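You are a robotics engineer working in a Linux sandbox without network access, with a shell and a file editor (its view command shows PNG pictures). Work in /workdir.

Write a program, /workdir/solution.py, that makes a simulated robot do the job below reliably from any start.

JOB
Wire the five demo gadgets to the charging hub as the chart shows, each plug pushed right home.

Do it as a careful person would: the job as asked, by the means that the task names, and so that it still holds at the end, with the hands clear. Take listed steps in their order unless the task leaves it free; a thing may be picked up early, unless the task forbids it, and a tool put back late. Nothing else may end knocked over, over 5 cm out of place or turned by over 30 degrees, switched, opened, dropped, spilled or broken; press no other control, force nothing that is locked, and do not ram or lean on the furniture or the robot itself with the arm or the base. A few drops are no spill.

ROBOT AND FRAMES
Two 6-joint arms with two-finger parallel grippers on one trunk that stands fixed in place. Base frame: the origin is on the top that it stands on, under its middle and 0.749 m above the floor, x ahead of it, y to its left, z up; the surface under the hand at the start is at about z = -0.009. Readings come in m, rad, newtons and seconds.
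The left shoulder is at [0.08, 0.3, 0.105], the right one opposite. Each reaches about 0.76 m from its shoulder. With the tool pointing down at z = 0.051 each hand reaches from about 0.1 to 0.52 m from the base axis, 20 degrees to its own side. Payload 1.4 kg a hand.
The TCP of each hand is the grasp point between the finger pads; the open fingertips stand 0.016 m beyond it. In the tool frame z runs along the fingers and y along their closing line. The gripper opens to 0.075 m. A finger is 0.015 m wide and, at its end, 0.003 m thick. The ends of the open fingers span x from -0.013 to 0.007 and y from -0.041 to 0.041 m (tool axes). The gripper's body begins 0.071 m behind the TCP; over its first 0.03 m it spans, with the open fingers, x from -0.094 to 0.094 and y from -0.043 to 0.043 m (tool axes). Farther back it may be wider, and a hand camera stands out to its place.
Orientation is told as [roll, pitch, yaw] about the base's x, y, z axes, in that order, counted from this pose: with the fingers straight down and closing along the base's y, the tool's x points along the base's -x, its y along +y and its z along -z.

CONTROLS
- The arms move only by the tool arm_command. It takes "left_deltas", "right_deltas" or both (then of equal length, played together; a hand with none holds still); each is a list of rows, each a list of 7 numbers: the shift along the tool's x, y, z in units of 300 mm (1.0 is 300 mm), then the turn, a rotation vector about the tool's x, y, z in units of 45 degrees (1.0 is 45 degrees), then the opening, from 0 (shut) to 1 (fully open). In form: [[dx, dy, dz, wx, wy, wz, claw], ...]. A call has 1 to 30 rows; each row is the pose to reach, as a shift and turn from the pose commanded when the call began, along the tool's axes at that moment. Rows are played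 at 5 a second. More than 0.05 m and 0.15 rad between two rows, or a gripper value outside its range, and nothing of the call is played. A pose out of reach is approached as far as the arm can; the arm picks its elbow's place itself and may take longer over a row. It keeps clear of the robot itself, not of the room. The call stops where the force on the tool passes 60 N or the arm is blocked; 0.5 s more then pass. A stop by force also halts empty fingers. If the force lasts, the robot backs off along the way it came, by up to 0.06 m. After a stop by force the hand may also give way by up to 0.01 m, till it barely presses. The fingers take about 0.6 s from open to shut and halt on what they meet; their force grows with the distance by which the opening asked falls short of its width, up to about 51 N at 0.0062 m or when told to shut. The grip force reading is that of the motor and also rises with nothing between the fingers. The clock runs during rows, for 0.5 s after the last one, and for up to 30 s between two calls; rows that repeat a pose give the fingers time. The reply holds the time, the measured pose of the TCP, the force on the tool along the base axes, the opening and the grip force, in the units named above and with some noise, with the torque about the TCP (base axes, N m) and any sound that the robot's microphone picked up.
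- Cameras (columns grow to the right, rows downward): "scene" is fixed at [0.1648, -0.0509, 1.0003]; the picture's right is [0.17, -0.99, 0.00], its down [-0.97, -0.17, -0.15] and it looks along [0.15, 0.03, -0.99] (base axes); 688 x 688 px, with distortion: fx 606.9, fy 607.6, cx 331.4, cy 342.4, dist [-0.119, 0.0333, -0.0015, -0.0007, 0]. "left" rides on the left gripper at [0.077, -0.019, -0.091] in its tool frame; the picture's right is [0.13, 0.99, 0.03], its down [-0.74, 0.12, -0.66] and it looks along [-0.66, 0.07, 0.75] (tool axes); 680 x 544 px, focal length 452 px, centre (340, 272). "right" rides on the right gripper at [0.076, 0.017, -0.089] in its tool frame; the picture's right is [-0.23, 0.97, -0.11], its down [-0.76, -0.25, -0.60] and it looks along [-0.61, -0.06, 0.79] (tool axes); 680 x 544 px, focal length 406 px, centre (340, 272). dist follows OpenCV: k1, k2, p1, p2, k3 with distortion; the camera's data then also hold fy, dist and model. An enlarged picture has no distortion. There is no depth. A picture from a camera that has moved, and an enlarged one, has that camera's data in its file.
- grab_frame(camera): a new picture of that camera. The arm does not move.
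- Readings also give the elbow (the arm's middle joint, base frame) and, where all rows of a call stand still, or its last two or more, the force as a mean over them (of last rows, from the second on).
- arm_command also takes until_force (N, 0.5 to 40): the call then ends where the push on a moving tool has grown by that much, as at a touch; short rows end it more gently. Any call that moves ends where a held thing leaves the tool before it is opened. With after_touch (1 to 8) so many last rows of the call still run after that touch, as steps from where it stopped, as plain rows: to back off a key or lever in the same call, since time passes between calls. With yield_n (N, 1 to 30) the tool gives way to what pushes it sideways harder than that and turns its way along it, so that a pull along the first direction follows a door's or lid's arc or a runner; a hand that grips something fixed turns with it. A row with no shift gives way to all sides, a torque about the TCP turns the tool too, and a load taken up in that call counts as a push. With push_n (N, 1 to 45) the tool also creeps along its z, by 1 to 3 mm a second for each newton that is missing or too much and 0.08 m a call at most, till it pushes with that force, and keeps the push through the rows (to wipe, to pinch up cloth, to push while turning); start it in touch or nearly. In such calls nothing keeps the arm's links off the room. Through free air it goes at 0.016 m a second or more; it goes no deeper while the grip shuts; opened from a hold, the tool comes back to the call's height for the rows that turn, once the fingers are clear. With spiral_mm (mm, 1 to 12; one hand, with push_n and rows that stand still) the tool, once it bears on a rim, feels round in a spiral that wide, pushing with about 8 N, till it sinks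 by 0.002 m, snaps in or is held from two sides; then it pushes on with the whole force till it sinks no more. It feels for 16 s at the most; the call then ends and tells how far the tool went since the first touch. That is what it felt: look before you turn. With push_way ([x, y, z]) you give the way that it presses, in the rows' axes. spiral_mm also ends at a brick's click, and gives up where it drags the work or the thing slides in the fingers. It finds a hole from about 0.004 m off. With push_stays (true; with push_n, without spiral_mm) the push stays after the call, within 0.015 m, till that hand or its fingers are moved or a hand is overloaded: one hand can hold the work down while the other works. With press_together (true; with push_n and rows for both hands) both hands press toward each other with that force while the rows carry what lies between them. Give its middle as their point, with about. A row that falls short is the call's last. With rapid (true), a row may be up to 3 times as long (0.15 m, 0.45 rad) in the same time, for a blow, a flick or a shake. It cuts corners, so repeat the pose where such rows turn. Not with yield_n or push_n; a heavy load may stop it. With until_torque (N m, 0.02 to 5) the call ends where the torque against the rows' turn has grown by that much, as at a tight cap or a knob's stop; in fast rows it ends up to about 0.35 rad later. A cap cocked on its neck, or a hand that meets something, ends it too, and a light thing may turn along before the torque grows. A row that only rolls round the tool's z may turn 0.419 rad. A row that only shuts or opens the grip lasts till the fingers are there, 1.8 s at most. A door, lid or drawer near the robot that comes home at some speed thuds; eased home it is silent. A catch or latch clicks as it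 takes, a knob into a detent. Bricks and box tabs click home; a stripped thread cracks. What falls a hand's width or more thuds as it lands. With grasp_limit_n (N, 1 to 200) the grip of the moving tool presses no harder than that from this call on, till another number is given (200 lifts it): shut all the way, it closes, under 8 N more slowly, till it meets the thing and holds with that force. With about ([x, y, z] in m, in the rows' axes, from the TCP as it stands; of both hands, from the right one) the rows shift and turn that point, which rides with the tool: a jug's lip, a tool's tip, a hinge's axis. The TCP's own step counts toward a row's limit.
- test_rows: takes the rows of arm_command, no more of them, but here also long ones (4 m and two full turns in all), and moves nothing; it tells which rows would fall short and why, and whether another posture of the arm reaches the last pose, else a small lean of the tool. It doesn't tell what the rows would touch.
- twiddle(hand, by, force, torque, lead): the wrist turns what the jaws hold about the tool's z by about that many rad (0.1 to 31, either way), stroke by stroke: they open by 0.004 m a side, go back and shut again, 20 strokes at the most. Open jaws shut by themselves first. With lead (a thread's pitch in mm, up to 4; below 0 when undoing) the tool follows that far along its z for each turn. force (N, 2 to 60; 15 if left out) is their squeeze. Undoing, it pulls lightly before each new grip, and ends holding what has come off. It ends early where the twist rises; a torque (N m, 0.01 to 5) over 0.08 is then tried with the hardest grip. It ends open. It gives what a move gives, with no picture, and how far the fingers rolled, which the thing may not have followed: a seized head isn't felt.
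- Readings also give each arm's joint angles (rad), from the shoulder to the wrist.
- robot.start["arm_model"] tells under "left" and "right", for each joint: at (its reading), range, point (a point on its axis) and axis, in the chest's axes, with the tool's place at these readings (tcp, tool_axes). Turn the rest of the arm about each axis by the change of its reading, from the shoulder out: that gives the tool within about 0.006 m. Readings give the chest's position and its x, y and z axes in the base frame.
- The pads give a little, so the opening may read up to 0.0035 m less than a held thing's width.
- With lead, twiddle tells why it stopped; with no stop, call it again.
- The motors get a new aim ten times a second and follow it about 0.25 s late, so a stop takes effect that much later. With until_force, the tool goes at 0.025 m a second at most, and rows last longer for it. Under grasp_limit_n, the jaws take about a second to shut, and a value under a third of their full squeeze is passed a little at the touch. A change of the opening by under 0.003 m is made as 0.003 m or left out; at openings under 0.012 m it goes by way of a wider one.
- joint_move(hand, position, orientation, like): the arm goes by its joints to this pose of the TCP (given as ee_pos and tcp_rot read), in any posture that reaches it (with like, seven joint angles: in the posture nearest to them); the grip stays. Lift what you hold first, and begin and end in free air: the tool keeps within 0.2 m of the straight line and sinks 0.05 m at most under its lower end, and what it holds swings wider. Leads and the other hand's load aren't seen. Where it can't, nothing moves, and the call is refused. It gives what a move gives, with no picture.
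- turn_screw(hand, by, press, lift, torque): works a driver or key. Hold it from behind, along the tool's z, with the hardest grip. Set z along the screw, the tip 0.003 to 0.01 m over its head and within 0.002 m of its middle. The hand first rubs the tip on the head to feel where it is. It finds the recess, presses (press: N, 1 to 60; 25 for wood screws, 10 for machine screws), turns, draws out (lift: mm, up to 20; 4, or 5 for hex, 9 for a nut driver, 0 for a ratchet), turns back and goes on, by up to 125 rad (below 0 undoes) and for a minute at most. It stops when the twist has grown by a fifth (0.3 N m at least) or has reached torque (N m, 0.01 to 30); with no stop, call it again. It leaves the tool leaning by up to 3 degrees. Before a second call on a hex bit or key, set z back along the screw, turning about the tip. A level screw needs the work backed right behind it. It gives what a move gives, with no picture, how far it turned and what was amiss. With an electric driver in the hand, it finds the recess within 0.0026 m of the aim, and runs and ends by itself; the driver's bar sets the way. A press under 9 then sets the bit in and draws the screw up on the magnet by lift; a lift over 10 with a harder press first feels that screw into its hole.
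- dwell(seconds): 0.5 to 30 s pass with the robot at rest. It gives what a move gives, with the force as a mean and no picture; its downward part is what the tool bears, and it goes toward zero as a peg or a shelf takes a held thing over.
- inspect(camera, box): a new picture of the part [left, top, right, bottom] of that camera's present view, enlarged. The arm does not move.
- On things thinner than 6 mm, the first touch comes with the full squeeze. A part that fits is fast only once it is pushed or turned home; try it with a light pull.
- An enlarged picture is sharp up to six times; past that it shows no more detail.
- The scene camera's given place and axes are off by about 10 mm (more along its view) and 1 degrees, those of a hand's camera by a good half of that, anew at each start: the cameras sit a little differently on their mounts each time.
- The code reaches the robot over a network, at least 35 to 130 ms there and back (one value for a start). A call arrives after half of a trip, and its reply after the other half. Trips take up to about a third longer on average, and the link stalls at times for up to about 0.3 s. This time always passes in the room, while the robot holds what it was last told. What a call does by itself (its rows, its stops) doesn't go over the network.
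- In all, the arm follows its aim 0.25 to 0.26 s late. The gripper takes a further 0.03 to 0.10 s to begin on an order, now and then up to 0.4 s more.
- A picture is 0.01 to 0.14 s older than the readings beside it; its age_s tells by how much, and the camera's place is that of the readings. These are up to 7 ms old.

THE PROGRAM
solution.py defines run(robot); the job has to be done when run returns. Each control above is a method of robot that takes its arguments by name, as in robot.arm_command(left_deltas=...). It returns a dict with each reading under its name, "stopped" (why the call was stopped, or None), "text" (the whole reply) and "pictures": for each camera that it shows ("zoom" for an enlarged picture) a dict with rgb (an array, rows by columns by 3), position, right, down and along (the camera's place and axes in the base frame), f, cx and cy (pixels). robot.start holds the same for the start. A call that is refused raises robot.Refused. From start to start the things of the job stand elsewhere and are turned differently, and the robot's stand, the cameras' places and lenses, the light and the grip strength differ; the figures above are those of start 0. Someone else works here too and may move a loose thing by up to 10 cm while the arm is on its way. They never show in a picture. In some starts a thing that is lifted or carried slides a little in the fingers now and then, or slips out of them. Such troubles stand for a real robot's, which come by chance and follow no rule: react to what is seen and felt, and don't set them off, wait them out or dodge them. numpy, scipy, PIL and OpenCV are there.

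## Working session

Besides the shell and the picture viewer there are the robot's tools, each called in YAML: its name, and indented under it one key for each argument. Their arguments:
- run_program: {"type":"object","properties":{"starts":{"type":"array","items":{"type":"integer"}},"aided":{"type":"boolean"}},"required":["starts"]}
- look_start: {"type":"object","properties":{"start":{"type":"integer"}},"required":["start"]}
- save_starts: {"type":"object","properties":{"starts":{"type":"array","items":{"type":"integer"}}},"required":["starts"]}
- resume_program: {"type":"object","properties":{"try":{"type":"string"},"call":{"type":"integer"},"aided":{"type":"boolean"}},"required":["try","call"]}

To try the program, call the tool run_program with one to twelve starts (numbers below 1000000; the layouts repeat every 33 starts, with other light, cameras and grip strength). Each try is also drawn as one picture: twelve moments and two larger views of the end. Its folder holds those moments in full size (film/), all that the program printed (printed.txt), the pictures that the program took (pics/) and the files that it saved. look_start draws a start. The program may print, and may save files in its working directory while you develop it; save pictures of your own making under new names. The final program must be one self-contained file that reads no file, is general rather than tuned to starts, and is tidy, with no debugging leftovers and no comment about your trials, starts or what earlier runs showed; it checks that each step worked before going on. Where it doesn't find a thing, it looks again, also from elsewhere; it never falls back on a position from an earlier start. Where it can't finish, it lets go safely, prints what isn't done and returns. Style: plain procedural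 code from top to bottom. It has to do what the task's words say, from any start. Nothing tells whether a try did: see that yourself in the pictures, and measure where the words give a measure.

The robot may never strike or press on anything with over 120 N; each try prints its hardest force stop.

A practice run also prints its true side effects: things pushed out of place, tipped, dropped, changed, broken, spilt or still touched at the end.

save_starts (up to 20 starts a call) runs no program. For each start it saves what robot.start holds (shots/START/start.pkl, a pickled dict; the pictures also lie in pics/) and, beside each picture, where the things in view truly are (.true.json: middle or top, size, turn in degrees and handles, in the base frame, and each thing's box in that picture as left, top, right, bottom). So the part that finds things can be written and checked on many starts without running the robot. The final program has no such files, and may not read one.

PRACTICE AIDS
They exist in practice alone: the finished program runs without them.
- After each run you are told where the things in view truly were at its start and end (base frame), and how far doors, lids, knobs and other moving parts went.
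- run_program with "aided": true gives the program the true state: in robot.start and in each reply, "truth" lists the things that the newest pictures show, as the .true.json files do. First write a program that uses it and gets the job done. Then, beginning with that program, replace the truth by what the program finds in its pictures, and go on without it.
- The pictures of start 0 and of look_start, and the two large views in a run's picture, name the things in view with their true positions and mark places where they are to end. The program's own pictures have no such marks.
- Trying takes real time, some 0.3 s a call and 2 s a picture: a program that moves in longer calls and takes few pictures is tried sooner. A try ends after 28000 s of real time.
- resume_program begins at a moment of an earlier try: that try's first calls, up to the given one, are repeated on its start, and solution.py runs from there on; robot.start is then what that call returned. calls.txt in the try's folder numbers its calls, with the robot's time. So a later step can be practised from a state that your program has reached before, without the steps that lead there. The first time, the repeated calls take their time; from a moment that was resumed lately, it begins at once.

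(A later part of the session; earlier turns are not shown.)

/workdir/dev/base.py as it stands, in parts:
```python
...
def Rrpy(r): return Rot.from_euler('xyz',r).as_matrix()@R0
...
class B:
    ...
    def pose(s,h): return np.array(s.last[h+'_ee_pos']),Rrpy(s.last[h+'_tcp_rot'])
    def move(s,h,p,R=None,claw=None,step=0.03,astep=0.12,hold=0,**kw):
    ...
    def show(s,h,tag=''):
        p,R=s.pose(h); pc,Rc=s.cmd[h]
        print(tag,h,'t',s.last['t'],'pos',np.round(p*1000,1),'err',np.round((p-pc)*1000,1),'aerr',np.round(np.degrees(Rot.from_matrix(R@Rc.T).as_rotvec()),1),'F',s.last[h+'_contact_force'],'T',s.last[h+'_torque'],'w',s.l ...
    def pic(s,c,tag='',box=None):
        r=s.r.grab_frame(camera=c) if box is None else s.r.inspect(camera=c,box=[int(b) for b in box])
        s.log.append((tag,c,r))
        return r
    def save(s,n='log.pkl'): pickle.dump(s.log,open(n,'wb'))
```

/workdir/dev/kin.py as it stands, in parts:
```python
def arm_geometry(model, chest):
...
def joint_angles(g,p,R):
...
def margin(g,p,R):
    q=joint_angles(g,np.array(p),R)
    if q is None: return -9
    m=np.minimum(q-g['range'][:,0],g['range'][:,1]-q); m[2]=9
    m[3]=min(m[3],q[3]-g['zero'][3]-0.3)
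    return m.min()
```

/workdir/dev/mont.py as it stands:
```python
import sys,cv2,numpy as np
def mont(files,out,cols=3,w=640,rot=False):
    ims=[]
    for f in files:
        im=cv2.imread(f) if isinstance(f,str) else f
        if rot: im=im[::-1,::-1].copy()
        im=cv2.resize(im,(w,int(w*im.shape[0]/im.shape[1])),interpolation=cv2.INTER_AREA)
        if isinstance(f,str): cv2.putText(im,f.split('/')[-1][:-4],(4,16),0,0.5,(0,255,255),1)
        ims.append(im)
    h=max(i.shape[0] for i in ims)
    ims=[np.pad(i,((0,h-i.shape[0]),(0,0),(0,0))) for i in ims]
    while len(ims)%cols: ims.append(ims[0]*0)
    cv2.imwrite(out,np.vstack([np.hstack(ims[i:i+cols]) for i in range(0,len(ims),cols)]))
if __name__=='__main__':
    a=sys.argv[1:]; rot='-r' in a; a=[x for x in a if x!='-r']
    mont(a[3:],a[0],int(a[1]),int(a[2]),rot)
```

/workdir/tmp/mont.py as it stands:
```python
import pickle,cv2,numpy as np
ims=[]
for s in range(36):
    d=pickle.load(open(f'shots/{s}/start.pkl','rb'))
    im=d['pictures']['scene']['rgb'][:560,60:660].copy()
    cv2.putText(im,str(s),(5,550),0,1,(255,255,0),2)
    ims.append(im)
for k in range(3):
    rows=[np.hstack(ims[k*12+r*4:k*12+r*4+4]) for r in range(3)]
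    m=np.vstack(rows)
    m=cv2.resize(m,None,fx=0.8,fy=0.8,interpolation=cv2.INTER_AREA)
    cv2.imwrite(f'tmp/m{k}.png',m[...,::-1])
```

View /workdir/tmp/a.png

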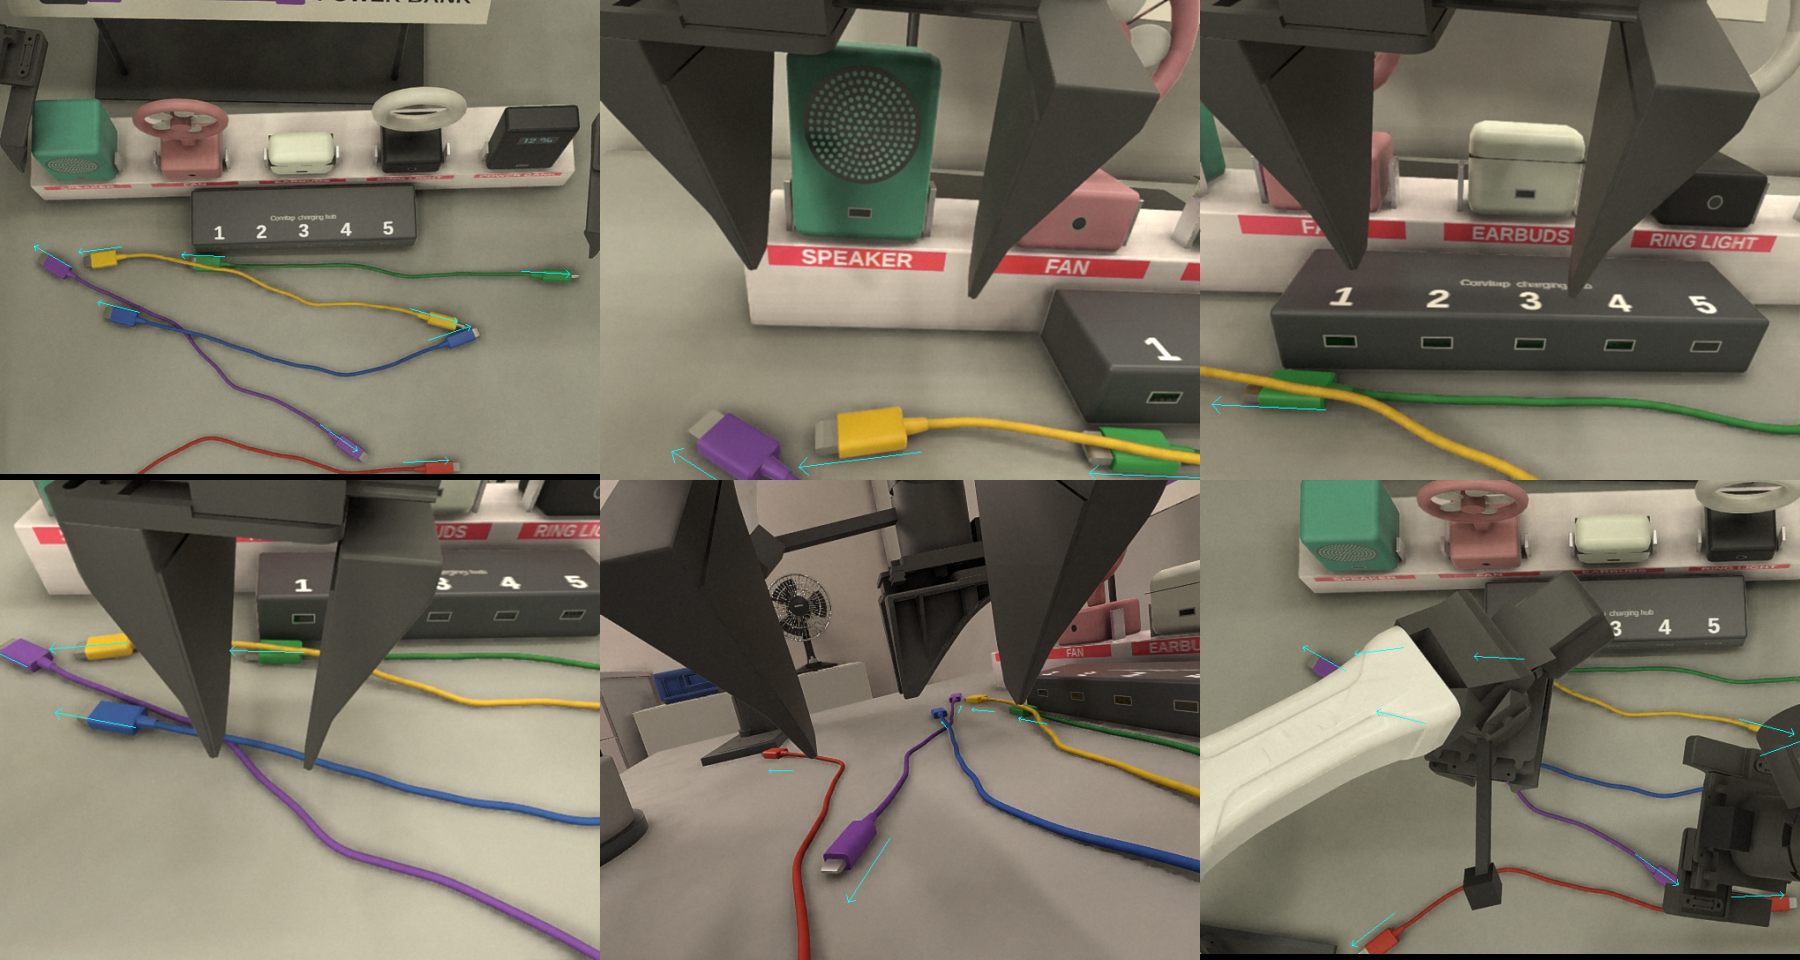

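```bash
cd /workdir; cat > dev/e3.py <<'E'
TIP=np.array([0,0,0.016])
def tr(r,n): return [t for t in r['truth'] if t['name']==n]
def run(robot):
    b=B(robot); h='left'
    G={h:arm_geometry(robot.start['arm_model'][h],np.array(robot.start['chest position'])) for h in('left','right')}
    R=Rrpy([0,-np.radians(35),np.radians(70)])
    P=np.array([0.328,0.239,-0.009])-R@TIP
    print(margin(G[h],P,R),margin(G[h],P+[0,0,.06],R))
    b.move(h,[0.30,0.28,0.13],Rrpy([0,-0.3,0]),claw=0.45)
    b.move(h,P+[0,0,.06],R); b.show(h)
    b.pic(h)
    b.move(h,P+[0,0,.02],R); b.show(h)
    b.pic(h)
    for z in np.arange(0.014,-0.012,-0.002):
        b.move(h,P+[0,0,z],R,hold=2); b.show(h,'%.3f'%z)
    b.pic(h)
    b.pic('scene','',[130,260,260,390])
    b.save()
E
cat dev/base.py dev/kin.py dev/e3.py > solution.py; python3 - <<'E'
exec(open('dev/base.py').read()); exec(open('dev/kin.py').read())
d=pickle.load(open('shots/0/start.pkl','rb'))
G={h:arm_geometry(d['arm_model'][h],np.array(d['chest position'])) for h in('left','right')}
for tilt in (35,20,0):
  print('tilt',tilt,'feasible heading range left arm')
  for x in (0.4,0.33,0.26,0.19,0.12):
    row=[]
    for y in np.arange(.3,-.31,-.1):
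        ok=[a for a in range(-220,141,5) if all(margin(G['left'],np.array([x,y,z])-(R:=Rrpy([0,-np.radians(tilt),np.radians(a)]))@[0,0,.016],R)>0.08 for z in (0,0.05))]
        row.append('%4d..%4d'%(ok[0],ok[-1]) if ok else '    --    ')
    print(x,' | '.join(row))
E
```

```text
tilt 35 feasible heading range left arm
0.4  -95..  95 | -115..  80 | -125..  65 | -125..  45 | -115..  15 |  -60.. -55 |     --    
0.33  -95..  95 | -115..  75 | -130..  60 | -145..  45 | -135..  25 | -105.. -20 |     --    
0.26  -90..  90 | -115..  65 | -140..  50 | -155..  40 | -150..  25 | -125.. -10 |     --    
0.19  -75..  75 | -120..  45 | -150..  35 | -160..  30 | -165..  20 | -145..  -5 |     --    
0.12     --     | -130..  15 | -160..  15 | -175..  15 | -175..  15 | -160.. -10 |  -90.. -75
tilt 20 feasible heading range left arm
0.4 -105.. 105 | -125..  90 | -135..  75 | -135..  50 |  -80.. -20 |     --     |     --    
0.33 -105.. 105 | -125..  85 | -145..  70 | -155..  60 | -135..  20 |     --     |     --    
0.26 -105.. 105 | -130..  80 | -150..  60 | -165..  50 | -160..  30 |     --     |     --    
0.19 -100.. 100 | -140..  65 | -160..  50 | -175..  40 | -180..  35 | -120.. -30 |     --    
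0.12  -45..  45 | -160..  40 | -180..  30 | -185..  25 | -190..  25 | -145.. -20 |     --    
tilt 0 feasible heading range left arm
0.4 -120.. 120 | -135.. 100 | -145..  85 | -155..  75 |     --     |     --     |     --    
0.33 -120.. 120 | -140.. 100 | -155..  80 | -165..  70 | -170..  60 |     --     |     --    
0.26 -125.. 125 | -150..  95 | -165..  75 | -175..  60 | -180..  55 |     --     |     --    
0.19 -130.. 130 | -165..  90 | -180..  65 | -185..  50 | -190..  45 |     --     |     --    
0.12  -95.. 100 | -190..  70 | -195..  50 | -195..  40 | -200..  35 |     --     |     --    
```

```bash
cd /workdir; cat > dev/e3.py <<'E'
TIP=np.array([0,0,0.016])
def tr(r,n): return [t for t in r['truth'] if t['name']==n]
def run(robot):
    b=B(robot); h='right'
    G={h:arm_geometry(robot.start['arm_model'][h],np.array(robot.start['chest position'])) for h in('left','right')}
    R=Rrpy([0,-np.radians(35),np.radians(85)])
    P=np.array([0.289,0.164,-0.009])-R@TIP
    print(margin(G[h],P,R),margin(G[h],P+[0,0,.06],R))
    b.move('left',[0.30,0.42,0.15],Rrpy([0,-0.3,0]))
    b.move(h,[0.28,-0.2,0.13],Rrpy([0,-0.4,0.3]),claw=0.45)
    b.move(h,P+[0,0,.06],R); b.show(h)
    b.pic(h)
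    b.move(h,P+[0,0,.025],R); b.show(h)
    b.pic(h)
    for z in np.arange(0.016,-0.012,-0.002):
        b.move(h,P+[0,0,z],R,hold=2); b.show(h,'%.3f'%z)
    b.pic(h)
    b.pic('scene','',[160,280,290,410])
    b.save()
E
cat dev/base.py dev/kin.py dev/e3.py > solution.py
cat > v.sh <<'E'
#!/bin/bash
# usage: v.sh cols width [run] [skip]
R=${3:-$(ls -d runs/* | tail -1)}
python3 dev/mont.py tmp/a.png $1 $2 -r $(ls $R/pics/*.png | grep -v '/000_')
E
chmod +x v.sh
```

```text
(no output)
```

run_program:
  starts: [0]
  aided: true

```text
start 0: the program ran to its end; ended at 25 s after 22 calls; force stops 0; side effects: none; picture: runs/006_start0/film.png
truly, at the start (base frame, m): yellow lead middle [0.343, 0.026, -0.004]; yellow large plug middle [0.343, 0.194, -0.005], turned 17.0 degrees; yellow round plug middle [0.333, -0.146, -0.003], turned 174.0 degrees; red lead middle [0.172, 0.006, -0.007]; red large plug middle [0.109, 0.152, -0.005], turned 47.0 degrees; red small plug middle [0.19, -0.16, -0.005], turned -168.0 degrees; green lead middle [0.374, -0.079, -0.007]; green large plug middle [0.354, 0.091, -0.005], turned 7.0 degrees; green round plug middle [0.394, -0.25, -0.003], turned -173.0 degrees; blue lead middle [0.279, -0.005, -0.006]; blue large plug middle [0.289, 0.164, -0.005], turned -5.0 degrees; blue small plug middle [0.318, -0.164, -0.005], turned -151.0 degrees; purple lead middle [0.266, 0.082, -0.007]; purple large plug middle [0.328, 0.239, -0.005], turned -20.0 degrees; purple small plug middle [0.198, -0.073, -0.005], turned 154.0 degrees; camera module middle [0.477, -0.416, 0.006], turned -80.0 degrees
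truly, at the end (base frame, m): yellow lead middle [0.343, 0.026, -0.004]; yellow large plug middle [0.343, 0.194, -0.005], turned 17.0 degrees; yellow round plug middle [0.333, -0.146, -0.003], turned 174.0 degrees; red lead middle [0.172, 0.006, -0.007]; red large plug middle [0.109, 0.152, -0.005], turned 47.0 degrees; red small plug middle [0.19, -0.16, -0.005], turned -168.0 degrees; green lead middle [0.374, -0.079, -0.007]; green large plug middle [0.354, 0.091, -0.005], turned 7.0 degrees; green round plug middle [0.394, -0.25, -0.003], turned -173.0 degrees; blue lead middle [0.279, -0.005, -0.006]; blue large plug middle [0.289, 0.164, -0.005], turned -5.0 degrees; blue small plug middle [0.318, -0.164, -0.005], turned -151.0 degrees; purple lead middle [0.266, 0.082, -0.007]; purple large plug middle [0.328, 0.239, -0.005], turned -20.0 degrees; wiring chart middle [0.607, 0.08, 0.21], turned -82.0 degrees
0.9860013695195737 0.8388018867180191
 right t 6.8 pos [289.5 152.7  67.8] err [ 1.3 -2.2  3.7] aerr [ 0.4 -0.3 -0.7] F [-2.5, -4.9, -1.0] T [0.0, -0.03, -0.06] w 0.0334 0.0 stop None
 right t 7.9 pos [290.1 154.8  37.7] err [ 1.9 -0.1  8.6] aerr [ 0.4 -0.4 -0.7] F [-0.3, -0.2, 0.7] T [-0.04, 0.03, -0.05] w 0.0334 0.1 stop None
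0.016 right t 9.2 pos [290.2 154.6  27.3] err [ 2.  -0.3  7.2] aerr [ 0.3 -0.4 -0.7] F [0.6, -0.6, 0.8] T [-0.03, 0.01, 0.01] w 0.0334 0.1 stop None
0.014 right t 10.4 pos [290.4 154.9  25.1] err [2.2 0.  7. ] aerr [ 0.4 -0.4 -0.7] F [0.0, 0.0, 1.0] T [-0.03, 0.01, 0.01] w 0.0334 0.1 stop None
0.012 right t 11.6 pos [290.2 154.8  23.5] err [ 2.  -0.1  7.4] aerr [ 0.3 -0.3 -0.7] F [-0.1, 0.8, 1.4] T [-0.02, -0.01, -0.04] w 0.0334 0.0 stop None
0.010 right t 12.8 pos [290.4 155.3  21.6] err [2.2 0.4 7.5] aerr [ 0.4 -0.4 -0.7] F [0.5, -0.5, 1.0] T [-0.01, 0.03, 0.0] w 0.0334 0.2 stop None
0.008 right t 14.0 pos [290.3 155.3  20.5] err [2.1 0.4 8.4] aerr [ 0.5 -0.4 -0.7] F [-0.6, 0.5, 1.2] T [0.02, 0.01, -0.01] w 0.0334 0.1 stop None
0.006 right t 15.2 pos [290.2 155.9  19.3] err [2.  1.  9.2] aerr [ 0.5 -0.5 -0.7] F [-0.2, -0.3, 0.5] T [-0.02, 0.03, -0.03] w 0.0334 0.0 stop None
0.004 right t 16.4 pos [290.3 155.   17.3] err [2.1 0.1 9.2] aerr [ 0.5 -0.4 -0.7] F [0.0, -0.8, 1.1] T [-0.01, 0.0, -0.03] w 0.0334 0.1 stop None
0.002 right t 17.6 pos [290.5 155.   16.8] err [ 2.3  0.1 10.7] aerr [ 0.5 -0.4 -0.7] F [1.1, -1.2, 3.4] T [0.02, 0.04, -0.02] w 0.0334 0.2 stop None
0.000 right t 18.9 pos [290.  155.1  16.7] err [ 1.8  0.2 12.6] aerr [ 0.5 -0.4 -0.6] F [-0.6, -3.0, 4.3] T [0.0, 0.04, 0.05] w 0.0334 0.0 stop None
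-0.002 right t 20.1 pos [289.9 155.2  16.6] err [ 1.7  0.3 14.5] aerr [ 0.5 -0.4 -0.6] F [-0.5, -2.0, 4.8] T [-0.03, 0.07, 0.02] w 0.0334 0.1 stop None
-0.004 right t 21.3 pos [289.7 155.3  16.5] err [ 1.5  0.4 16.4] aerr [ 0.5 -0.3 -0.7] F [0.2, -2.5, 5.7] T [-0.05, 0.08, 0.03] w 0.0334 0.0 stop None
-0.006 right t 22.5 pos [289.8 155.3  16.4] err [ 1.6  0.4 18.3] aerr [ 0.6 -0.2 -0.6] F [-0.9, -1.4, 7.0] T [-0.08, 0.12, 0.06] w 0.0334 0.1 stop None
-0.008 right t 23.7 pos [289.7 155.3  16.2] err [ 1.5  0.4 20.1] aerr [ 0.6 -0.2 -0.6] F [-0.3, -2.3, 7.9] T [-0.09, 0.13, 0.07] w 0.0334 0.1 stop None
-0.010 right t 24.9 pos [289.7 155.4  16. ] err [ 1.5  0.5 21.9] aerr [ 0.7 -0.1 -0.6] F [-0.2, -3.2, 9.6] T [-0.07, 0.2, 0.09] w 0.0334 0.6 stop None
```

```bash
cd /workdir; ./v.sh 4 480
```

```text
(no output)
```

View /workdir/tmp/a.png

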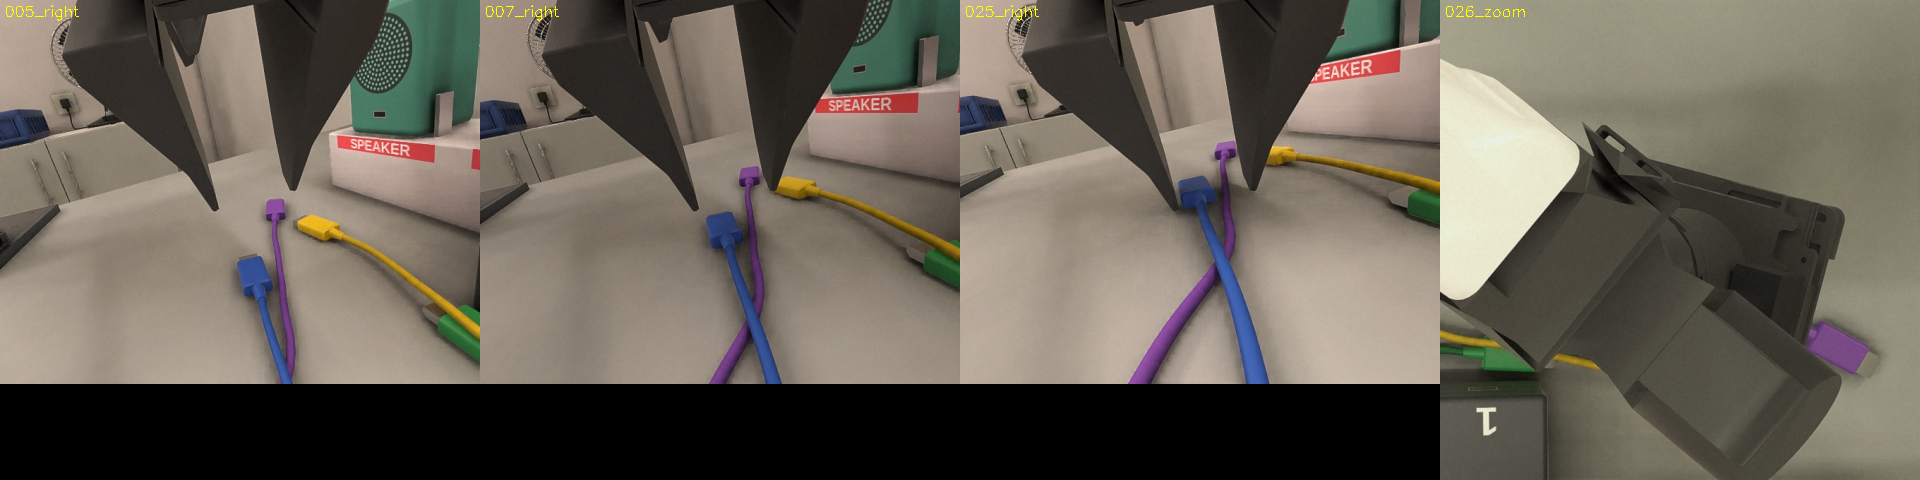

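```bash
cd /workdir; cat >> dev/base.py <<'E'
def servo(b,h,p,R,n=6,tol=0.0004,gain=0.8,v=False):
    for i in range(n):
        pm,Rm=b.pose(h); e=p-pm; w=Rot.from_matrix(R@Rm.T).as_rotvec()
        if v: print('  servo',i,np.round(e*1000,1),np.round(np.degrees(w),1))
        if np.linalg.norm(e)<tol and np.linalg.norm(w)<0.01: break
        pc,Rc=b.cmd[h]; g=1 if i==0 else gain
        b.move(h,pc+g*e,Rot.from_rotvec(g*w).as_matrix()@Rc)
def hd(a): return np.array([np.cos(a),np.sin(a),0]),np.array([-np.sin(a),np.cos(a),0])
TIP=np.array([0,0,0.016])
def tr(r,n): return [{k:t[k] for k in('centre','yaw','tilt','foot_top_z')} for t in r['truth'] if t['name']==n]
E
cat > dev/e4.py <<'E'
def run(robot):
    b=B(robot); h='right'
    p,R=b.pose(h); f,l=hd(np.radians(85))
    b.claw[h]=0.3
    p=p+l*0.008-f*0.006
    servo(b,h,p,R,v=True)
    b.pic(h)
    b.move(h,b.cmd[h][0]+[0,0,-0.016],step=0.004,hold=2); b.show(h)
    b.pic(h,'',[220,170,420,330])
    b.move(h,b.cmd[h][0],claw=0,hold=2); b.show(h)
    r=b.pic(h,'',[220,170,420,330]); print(tr(r,'blue large plug'))
    b.move(h,b.cmd[h][0]+[0,0,0.07],step=0.01,hold=2); b.show(h)
    r=b.pic(h,'',[220,170,420,330]); print(tr(r,'blue large plug'))
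    R=Rrpy([0,-np.radians(35),np.radians(10)])
    b.move(h,[0.31,-0.04,0.06],R,step=0.02,hold=2); b.show(h)
    r=b.pic(h); print(tr(r,'blue large plug'))
    servo(b,h,np.array([0.32,-0.04,0.035]),R,v=True)
    r=b.pic(h); print(tr(r,'blue large plug'))
    r=b.pic(h,'',[220,170,420,330]); print(tr(r,'blue large plug'))
    b.pic('scene','',[260,220,460,420])
    b.save()
E
cat dev/base.py dev/kin.py dev/e4.py > solution.py; sed -n 1,10p runs/006_start0/calls.txt
```

```text
1 1.8 s arm_command
2 3.6 s arm_command
3 6.8 s arm_command
4 6.9 s grab_frame
5 7.9 s arm_command
6 8.0 s grab_frame
7 9.2 s arm_command
8 10.4 s arm_command
9 11.6 s arm_command
10 12.8 s arm_command
```

resume_program:
  try: "006_start0"
  call: 7
  aided: true

```text
start 0: the program ran to its end; ended at 30 s after 24 calls; force stops 0; side effects: none; picture: runs/007_start0/film.png
truly, at the start (base frame, m): yellow lead middle [0.343, 0.026, -0.004]; yellow large plug middle [0.343, 0.194, -0.005], turned 17.0 degrees; yellow round plug middle [0.333, -0.146, -0.003], turned 174.0 degrees; red lead middle [0.172, 0.006, -0.007]; red large plug middle [0.109, 0.152, -0.005], turned 47.0 degrees; red small plug middle [0.19, -0.16, -0.005], turned -168.0 degrees; green lead middle [0.374, -0.079, -0.007]; green large plug middle [0.354, 0.091, -0.005], turned 7.0 degrees; green round plug middle [0.394, -0.25, -0.003], turned -173.0 degrees; blue lead middle [0.279, -0.005, -0.006]; blue large plug middle [0.289, 0.164, -0.005], turned -5.0 degrees; blue small plug middle [0.318, -0.164, -0.005], turned -151.0 degrees; purple lead middle [0.266, 0.082, -0.007]; purple large plug middle [0.328, 0.239, -0.005], turned -20.0 degrees; purple small plug middle [0.198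, -0.073, -0.005], turned 154.0 degrees; camera module middle [0.477, -0.416, 0.006], turned -80.0 degrees
truly, at the end (base frame, m): yellow lead middle [0.343, 0.026, -0.004]; yellow large plug middle [0.343, 0.194, -0.005], turned 17.0 degrees; yellow round plug middle [0.333, -0.146, -0.003], turned 174.0 degrees; red lead middle [0.172, 0.006, -0.007]; red large plug middle [0.109, 0.152, -0.005], turned 47.0 degrees; green lead middle [0.374, -0.079, -0.007]; green large plug middle [0.354, 0.091, -0.005], turned 7.0 degrees; green round plug middle [0.394, -0.25, -0.003], turned -173.0 degrees; blue lead middle [0.279, -0.005, -0.006]; blue large plug middle [0.288, 0.164, -0.005], turned -5.0 degrees; blue small plug middle [0.318, -0.165, -0.005], turned -151.0 degrees; purple lead middle [0.266, 0.082, -0.007]; purple large plug middle [0.328, 0.239, -0.005], turned -20.0 degrees; purple small plug middle [0.198, -0.073, -0.005], turned 154.0 degrees; wiring chart middle [0.607, 0.08, 0.21], turned -82.0 degrees; camera module middle [0.477, -0.416, 0.006], turned -80.0 degrees
  servo 0 [-8.5 -5.3  0. ] [0. 0. 0.]
  servo 1 [-0.5 -2.6  6. ] [-0.2 -0.1 -0.8]
  servo 2 [0.4 0.5 6.2] [ 0.5 -0.6 -0.4]
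  servo 3 [1.2 2.2 2.7] [ 0.3 -0.  -0.1]
  servo 4 [1.6 2.9 2.8] [ 0.6 -0.1 -0.2]
  servo 5 [-0.1 -0.5 -2.2] [-0.1  0.   0.1]
 right t 16.9 pos [282.5 153.   24.8] err [-1.2  1.6  1.2] aerr [0.4 0.2 1. ] F [0.9, 0.0, -0.2] T [-0.03, 0.01, 0.02] w 0.0224 0.0 stop None
 right t 18.4 pos [282.8 152.8  24.5] err [-0.9  1.4  0.9] aerr [0.4 0.2 1. ] F [0.1, 0.6, 1.5] T [-0.01, 0.0, 0.04] w 0.0 34.4 stop None
[{'centre': [0.288, 0.164, -0.005], 'yaw': -5.0, 'tilt': 88, 'foot_top_z': [-0.009, 0.0]}]
 right t 21.1 pos [282.1 150.3  76.2] err [ -1.6  -1.1 -17.4] aerr [-1.1  0.9  0.9] F [0.5, 0.2, -0.9] T [0.04, -0.03, 0.04] w 0.0 34.6 stop None
[{'centre': [0.288, 0.164, -0.005], 'yaw': -5.0, 'tilt': 88, 'foot_top_z': [-0.009, 0.0]}]
 right t 24.4 pos [311.  -34.8  52.7] err [ 1.   5.2 -7.3] aerr [0.2 0.7 1.6] F [0.3, 1.4, -0.3] T [0.06, 0.01, 0.05] w 0.0 34.5 stop None
[{'centre': [0.288, 0.164, -0.005], 'yaw': -5.0, 'tilt': 88, 'foot_top_z': [-0.009, 0.0]}]
  servo 0 [  9.   -5.2 -17.7] [-0.2 -0.7 -1.6]
  servo 1 [ 1.2  0.8 -6. ] [-0.2  0.6  0.3]
  servo 2 [ 0.6  2.  -0.3] [0.2 0.2 0.4]
  servo 3 [0.4 2.5 1.6] [ 0.3 -0.1  0.5]
  servo 4 [0.5 2.7 1.7] [ 0.5 -0.1  0.2]
  servo 5 [0.5 1.4 1.8] [ 0.2 -0.2  0. ]
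[{'centre': [0.288, 0.164, -0.005], 'yaw': -5.0, 'tilt': 88, 'foot_top_z': [-0.009, 0.0]}]
[{'centre': [0.288, 0.164, -0.005], 'yaw': -5.0, 'tilt': 88, 'foot_top_z': [-0.009, 0.0]}]
```

```bash
cd /workdir; ./v.sh 4 480
```

```text
(no output)
```

View /workdir/tmp/a.png

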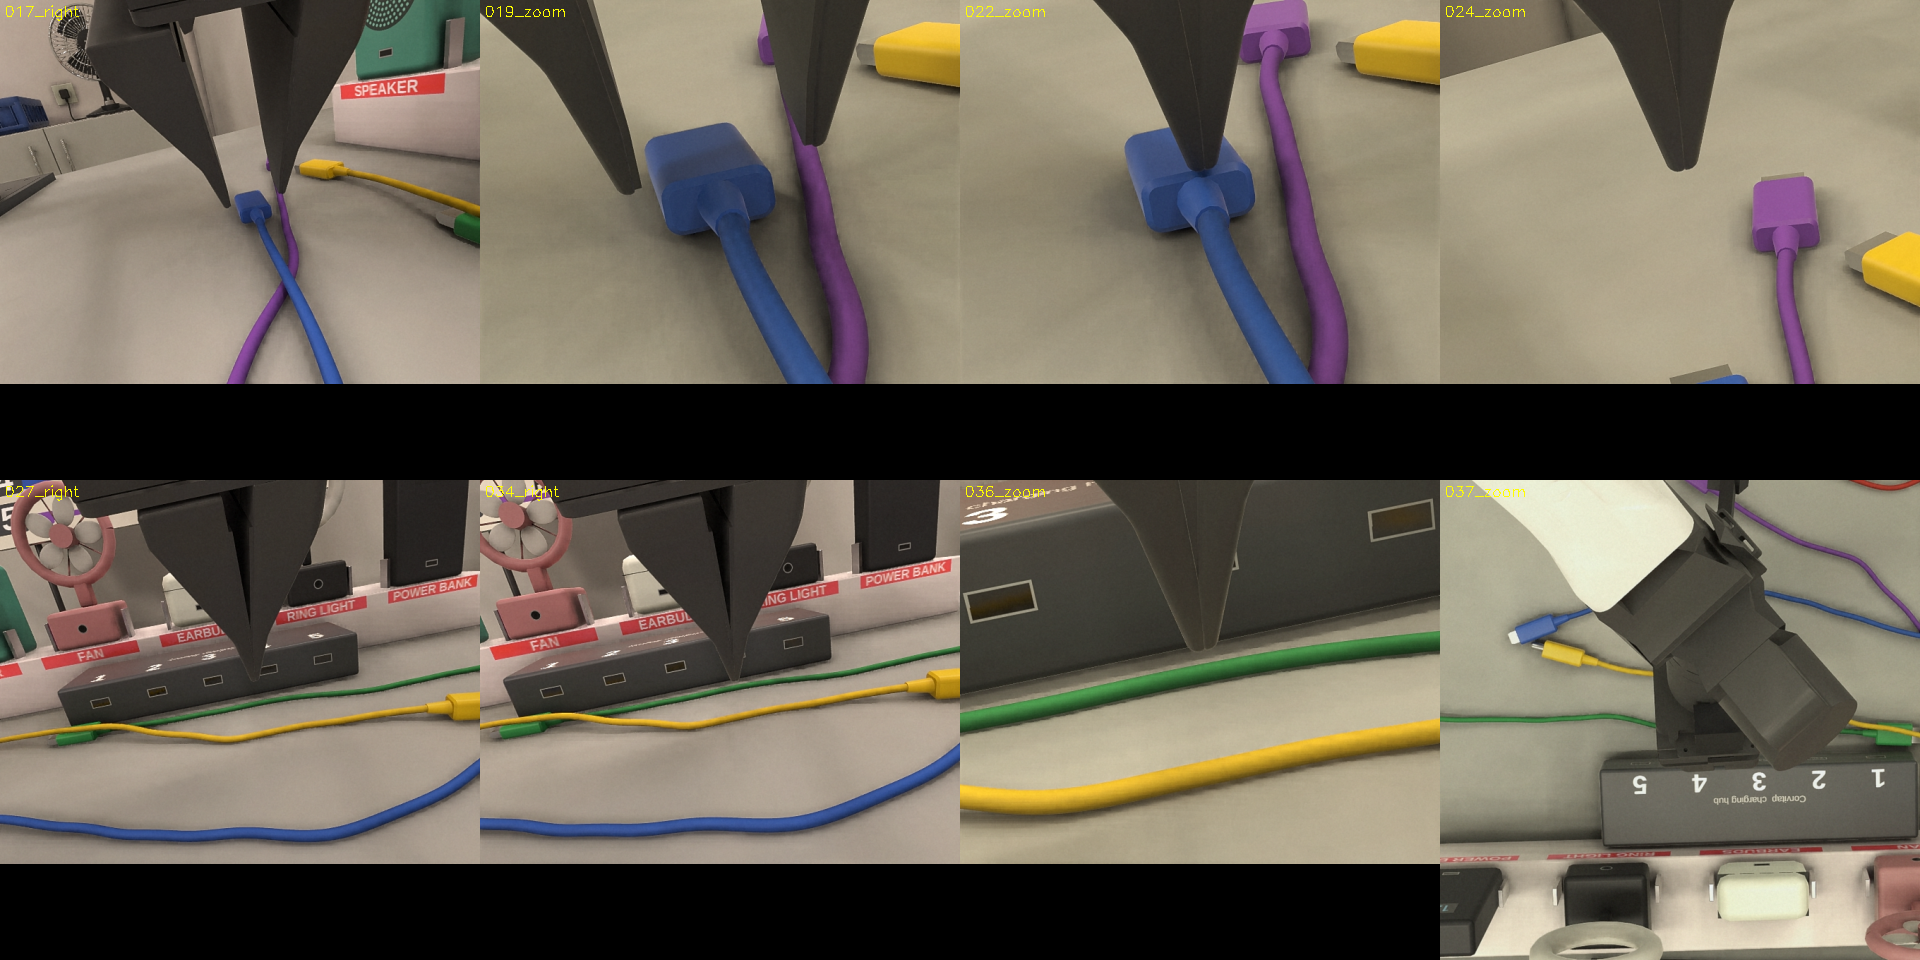

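```bash
cd /workdir; cat >> dev/kin.py <<'E'
def tool_pose(g,q):
    yaw,lift,_,bend,nod,side,roll=(q-g['zero'])*g['sign']; dip=lift+bend+nod
    r=g['shoulder'][0]+g['upper']*np.cos(lift)+g['fore']*np.cos(lift+bend)+g['link']*np.cos(dip)
    z=g['shoulder'][1]+g['upper']*np.sin(lift)+g['fore']*np.sin(lift+bend)+g['link']*np.sin(dip)
    tz=np.array([np.cos(side)*np.cos(dip),np.sin(side),np.cos(side)*np.sin(dip)])
    tx=-Rot.from_rotvec(-tz*roll).apply([-np.sin(dip),0,np.cos(dip)])
    Z=Rot.from_euler('z',yaw).as_matrix(); R=Z@np.column_stack([tx,np.cross(tz,tx),tz])
    return Z@[r,0,z]+[*g['base'][:2],0]-R@g['wrist'],R
E
cat > dev/e5.py <<'E'
def run(robot):
    b=B(robot); h='right'
    G={h:arm_geometry(robot.start['arm_model'][h],np.array(robot.start['chest position'])) for h in('left','right')}; g=G[h]
    R=Rrpy([0,-np.radians(35),0]); P=np.array([0.32,-0.06,0.09])
    b.move(h,[0.30,-0.25,0.13],R)
    b.move(h,P,R)
    q0=joint_angles(g,P,R); D=[]
    def go(q,tag,hold=0):
        b.move(h,*tool_pose(g,q),hold=hold); D.append((tag,q.copy(),joint_angles(g,*b.pose(h)),np.array(b.last[h+'_joint angles']),b.last[h+'_contact_force'],b.pose(h)[0]-b.cmd[h][0]))
    one=np.array([1,1,0,1,1,1,1.])
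    for k in list(range(0,21))+list(range(19,-21,-1))+list(range(-19,1)): go(q0+one*0.002*k,'a')
    for k in (1,2,3,4,3,2,1,0,-1,-2,-3,-4,-3,-2,-1,0): go(q0+one*0.012*k,'b')
    for k in range(3): go(q0,'c',hold=10)
    for k in (1,0,-1,0,2,0,-2,0): go(q0+one*0.05*k,'d')
    pickle.dump(D,open('D.pkl','wb'))
E
cat dev/base.py dev/kin.py dev/e5.py > solution.py
```

```text
(no output)
```

run_program:
  starts: [0]
  aided: true

```text
start 0: the program ran to its end; ended at 100 s after 110 calls; force stops 0; side effects: none; picture: runs/008_start0/film.png
truly, at the start (base frame, m): yellow lead middle [0.343, 0.026, -0.004]; yellow large plug middle [0.343, 0.194, -0.005], turned 17.0 degrees; yellow round plug middle [0.333, -0.146, -0.003], turned 174.0 degrees; red lead middle [0.172, 0.006, -0.007]; red large plug middle [0.109, 0.152, -0.005], turned 47.0 degrees; red small plug middle [0.19, -0.16, -0.005], turned -168.0 degrees; green lead middle [0.374, -0.079, -0.007]; green large plug middle [0.354, 0.091, -0.005], turned 7.0 degrees; green round plug middle [0.394, -0.25, -0.003], turned -173.0 degrees; blue lead middle [0.279, -0.005, -0.006]; blue large plug middle [0.289, 0.164, -0.005], turned -5.0 degrees; blue small plug middle [0.318, -0.164, -0.005], turned -151.0 degrees; purple lead middle [0.266, 0.082, -0.007]; purple large plug middle [0.328, 0.239, -0.005], turned -20.0 degrees; purple small plug middle [0.198, -0.073, -0.005], turned 154.0 degrees; camera module middle [0.477, -0.416, 0.006], turned -80.0 degrees
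truly, at the end (base frame, m): yellow lead middle [0.343, 0.026, -0.004]; yellow large plug middle [0.343, 0.194, -0.005], turned 17.0 degrees; yellow round plug middle [0.333, -0.146, -0.003], turned 174.0 degrees; red lead middle [0.172, 0.006, -0.007]; red large plug middle [0.109, 0.152, -0.005], turned 47.0 degrees; green lead middle [0.374, -0.079, -0.007]; green large plug middle [0.354, 0.091, -0.005], turned 7.0 degrees; green round plug middle [0.394, -0.25, -0.003], turned -173.0 degrees; blue lead middle [0.279, -0.005, -0.006]; blue large plug middle [0.289, 0.164, -0.005], turned -5.0 degrees; blue small plug middle [0.318, -0.164, -0.005], turned -151.0 degrees; purple lead middle [0.266, 0.082, -0.007]; purple large plug middle [0.328, 0.239, -0.005], turned -20.0 degrees; purple small plug middle [0.198, -0.073, -0.005], turned 154.0 degrees; wiring chart middle [0.607, 0.08, 0.21], turned -82.0 degrees; camera module middle [0.477, -0.416, 0.006], turned -80.0 degrees
```

```bash
cd /workdir; python3 - <<'E'
import pickle,numpy as np,glob
D=pickle.load(open(sorted(glob.glob('runs/*'))[-1]+'/D.pkl','rb'))
q0=D[0][1]; J=[0,1,3,4,5,6]
for i,(t,q,m,m2,F,e) in enumerate(D):
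    if t=='a' and i%2: continue
    print(t,'%5.0f'%((q-q0)[0]*1000),'err',' '.join('%5.1f'%x for x in ((m-q)*1000)[J]),' | ',np.round(e*1000,1))
E
```

```text
a     0 err  -0.1 -10.5  11.6   0.6  -4.0  -1.8  |  [-2.5 -2.1 -0.4]
a     4 err  -3.3 -10.2   8.2  -3.5  -7.8  -6.3  |  [-0.9 -1.2  0.7]
a     8 err  -2.9  -7.3   2.0  -4.6  -7.8  -1.7  |  [0.2 0.6 1.7]
a    12 err  -2.6  -8.0   0.1  -2.1 -10.8  -6.1  |  [-0.2  0.8  2.2]
a    16 err  -1.0  -8.9  -0.9  -5.5  -6.0  -4.9  |  [0.6 1.6 3.2]
a    20 err  -2.7  -9.4  -0.5  -9.1  -5.4  -7.5  |  [1.6 1.6 3.5]
a    24 err  -2.3  -6.6  -5.4   0.1  -5.1  -4.6  |  [1.  1.2 3.5]
a    28 err  -2.2  -7.9  -2.3  -3.6  -7.1  -7.5  |  [0.8 1.3 3.1]
a    32 err  -6.4  -8.1  -2.5  -5.3 -12.3  -6.8  |  [1.4 1.3 3. ]
a    36 err  -4.7  -8.9  -3.5  -4.9 -11.2  -7.2  |  [1.3 1.8 3.5]
a    40 err  -4.9  -5.6  -7.1  -1.7 -12.4  -4.3  |  [1.4 2.2 3.3]
a    36 err  -2.6  -3.1  -0.6  -0.8 -10.0  -1.8  |  [-0.3  0.8  0.7]
a    32 err  -1.4   0.4   3.3  -3.4  -5.5   2.0  |  [-0.5  0.2 -1.2]
a    28 err   0.8   5.6   5.2   1.9  -1.5   8.0  |  [-1.7 -1.  -3.4]
a    24 err   0.2  10.2   4.2   2.7   1.2  -0.2  |  [-1.3 -1.8 -4.5]
a    20 err   3.3  10.0   8.0   2.8   4.5   5.6  |  [-2.3 -2.  -5.5]
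a    16 err   2.0   7.0  10.6   3.0   2.6  -0.3  |  [-2.7 -2.9 -5.5]
a    12 err   4.4   9.8   7.9   4.2   7.8   5.4  |  [-2.3 -2.3 -5.5]
a     8 err   1.5   7.3   9.3   2.9   6.0   7.4  |  [-1.9 -2.7 -5.2]
a     4 err   3.5   5.1   6.1   1.2   5.5   5.5  |  [-1.5 -1.1 -3.4]
a     0 err   2.5   8.0   8.6   3.9   4.6   7.8  |  [-2.3 -2.2 -5.4]
a    -4 err   3.3   9.7   6.8   5.5   7.6   5.3  |  [-2.  -2.3 -5.4]
a    -8 err   2.8   6.2   9.1  -0.7   6.7   1.2  |  [-1.5 -1.9 -4.7]
a   -12 err   4.1   8.4  10.0   1.6   7.4   5.8  |  [-2.2 -2.  -5.8]
a   -16 err   2.4   8.0   9.6   1.6   5.2   3.6  |  [-2.  -2.1 -5.7]
a   -20 err   3.4   3.6   8.3   0.8   6.3   2.6  |  [-1.7 -1.6 -3.8]
a   -24 err   2.0   2.5   7.6   2.1   5.6   0.7  |  [-1.5 -2.  -3.3]
a   -28 err   2.9   7.6   2.2   9.6   5.0   5.0  |  [-1.9 -1.6 -3.9]
a   -32 err   4.2   6.0   5.9   0.0   5.4   6.0  |  [-1.4 -0.4 -3.9]
a   -36 err   2.2   8.5   7.8   4.8   1.8   5.9  |  [-2.3 -1.6 -5.9]
a   -40 err   0.9   5.4  10.1   7.6   0.1   3.8  |  [-3.  -2.7 -6. ]
a   -36 err  -1.0  -1.0   5.7   0.3  -0.8  -0.1  |  [-0.8 -1.3 -1.6]
a   -32 err  -4.5  -4.6   1.4  -1.4  -5.4  -4.0  |  [ 0.5 -0.8  1. ]
a   -28 err  -4.3  -8.0  -2.0  -3.3  -6.1  -7.3  |  [1.2 0.2 3.5]
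a   -24 err  -3.5  -8.4  -4.1  -4.7  -7.8  -5.4  |  [1.4 1.3 4.4]
a   -20 err  -1.8 -12.2   2.6  -7.2  -4.0  -3.5  |  [0.6 0.5 3.7]
a   -16 err  -5.3 -13.7   6.2  -5.3  -8.9  -3.7  |  [ 0.  -0.8  2.7]
a   -12 err  -2.9 -10.7   2.0  -3.5  -8.4  -7.5  |  [-0.   0.1  2.9]
a    -8 err  -4.7 -14.8   1.7  -2.6 -11.5  -5.0  |  [0.  0.1 4.1]
a    -4 err  -6.2 -11.1   0.9  -4.4 -13.5  -9.4  |  [0.6 0.3 3.2]
a     0 err  -3.6  -9.0  -4.0   2.7  -9.3  -3.4  |  [0.2 0.5 3.7]
b    12 err  -3.1 -12.6  -3.4  -2.0  -8.3  -4.2  |  [0.9 1.3 4.9]
b    24 err  -6.9 -12.0  -0.8  -3.3 -13.1  -5.5  |  [0.9 0.6 3.7]
b    36 err  -3.2 -14.1   1.2  -9.3  -6.5  -2.7  |  [1.4 1.7 4.2]
b    48 err  -4.9 -15.0   4.1 -11.2  -9.9 -11.6  |  [1.2 1.  3.4]
b    36 err   2.6   2.2  11.8  -1.0   2.6   1.3  |  [-2.4 -2.3 -3.9]
b    24 err   1.4   6.3  12.2   2.5   4.3   4.3  |  [-2.6 -3.4 -5.5]
b    12 err   3.5  12.0   4.8   9.5   8.9   6.5  |  [-2.2 -2.9 -5.5]
b     0 err  -1.9   3.1  14.0   1.8   0.5  -1.6  |  [-2.3 -4.  -5.5]
b   -12 err   1.6   2.8  12.7   1.0   4.0   0.6  |  [-2.3 -2.9 -4.9]
b   -24 err   2.1   6.2  12.8   3.5   5.1   1.5  |  [-2.7 -3.2 -6.4]
b   -36 err   2.4   3.9  15.9   1.9   4.7   1.3  |  [-3.  -3.2 -6.7]
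b   -48 err  -0.2   6.1  12.2   2.6   1.1   2.2  |  [-2.2 -2.7 -6.6]
b   -36 err  -1.9  -4.1  -0.5  -2.6  -2.5  -4.1  |  [0.7 0.1 1.8]
b   -24 err  -2.9 -10.1  -7.1   1.1  -7.9  -2.9  |  [0.9 1.2 5.5]
b   -12 err  -1.8  -9.6  -4.2   0.1  -6.5  -0.9  |  [0.5 1.1 4.4]
b     0 err  -1.2  -8.7  -7.3   0.6  -6.7  -0.4  |  [0.8 2.  4.9]
c     0 err  -2.0  -7.7  -9.0   2.5  -8.5  -0.5  |  [0.8 2.  4.9]
c     0 err  -2.2  -8.3  -8.3   1.4  -9.4  -2.7  |  [0.8 2.  4.9]
c     0 err  -2.2  -8.3  -8.3   1.4  -9.4  -2.7  |  [0.8 2.  4.9]
d    50 err  -0.2 -16.4  -1.4  -6.4  -3.0  -3.9  |  [1.3 2.2 5.5]
d     0 err   1.0  11.9   2.1  13.1   5.1   1.1  |  [-2.1 -3.2 -5.2]
d   -50 err   2.0   8.1   5.4  10.7   4.7   2.1  |  [-2.4 -2.5 -5.6]
d     0 err  -4.3 -13.0  -3.3  -9.4  -6.3  -6.8  |  [2.4 1.8 5.8]
d   100 err  -6.8 -11.5  -3.4  -6.2 -12.6  -5.4  |  [1.7 2.3 3.3]
d     0 err   2.0   7.5  11.2   0.7   5.2   1.1  |  [-2.1 -2.7 -5.8]
d  -100 err  -2.7   7.8   5.8   2.8   1.4  -1.7  |  [-0.1 -2.  -5.5]
d     0 err  -4.4 -11.5  -2.8  -8.3  -7.7  -5.4  |  [2.  1.7 5. ]
```

```bash
cd /workdir; cat >> dev/base.py <<'E'
def play(b,h,poses,**kw):
    p0,Rc=b.cmd[h]
    rows=[[float(x) for x in [*(Rc.T@(p-p0)/0.3),*(Rot.from_matrix(Rc.T@R).as_rotvec()/(np.pi/4)),b.claw[h]]] for p,R in poses]
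    b.last=b.r.arm_command(**{h+'_deltas':rows},**kw); b.cmd[h]=poses[-1]
    return b.last
E
cat > dev/e6.py <<'E'
def run(robot):
    b=B(robot); h='right'; rng=np.random.default_rng(1)
    G={h:arm_geometry(robot.start['arm_model'][h],np.array(robot.start['chest position'])) for h in('left','right')}; g=G[h]
    R=Rrpy([0,-np.radians(35),0]); P=np.array([0.30,-0.06,0.09])
    b.move(h,[0.28,-0.25,0.13],R)
    b.move(h,P,R)
    d=np.array([3.5,9,0,6,3.5,7,5])*1e-3; D=[]
    for mode in ('inv','dither','dither2','onesided'):
        E=[]
        for k in range(14):
            T=P+rng.normal(size=3)*0.0015; qd=joint_angles(g,T,R); pm,Rm=b.pose(h)
            if mode=='inv':
                dq=qd-joint_angles(g,pm,Rm); qs=[qd+d*np.clip(dq/0.001,-1,1)]
            elif mode=='dither': qs=[qd+d*a for a in (1.6,-1.4,1.25,-1.1,1.0,-.9,.8,-.6,0)]
            elif mode=='dither2': qs=[qd+d*a for a in (1.5,1.5,-1.3,-1.3,1.1,1.1,-1,-1,.9,.9,-.8,-.8,.6,-.5,0)]
            else: qs=[qd+d*a for a in (-2,-2,0,0.5,0.8,1,1)]
            play(b,h,[tool_pose(g,q) for q in qs])
            E.append((b.pose(h)[0]-T)*1000); D.append((mode,qs,b.last))
        E=np.array(E); print(mode,'mean',E.mean(0).round(2),'sd',E.std(0).round(2))
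    for k in range(6):
        r=robot.dwell(seconds=0.5); print(r[h+'_ee_pos'],r[h+'_tcp_rot'],r[h+'_joint angles'])
    pickle.dump(D,open('D.pkl','wb'))
E
cat dev/base.py dev/kin.py dev/e6.py > solution.py
```

```text
(no output)
```

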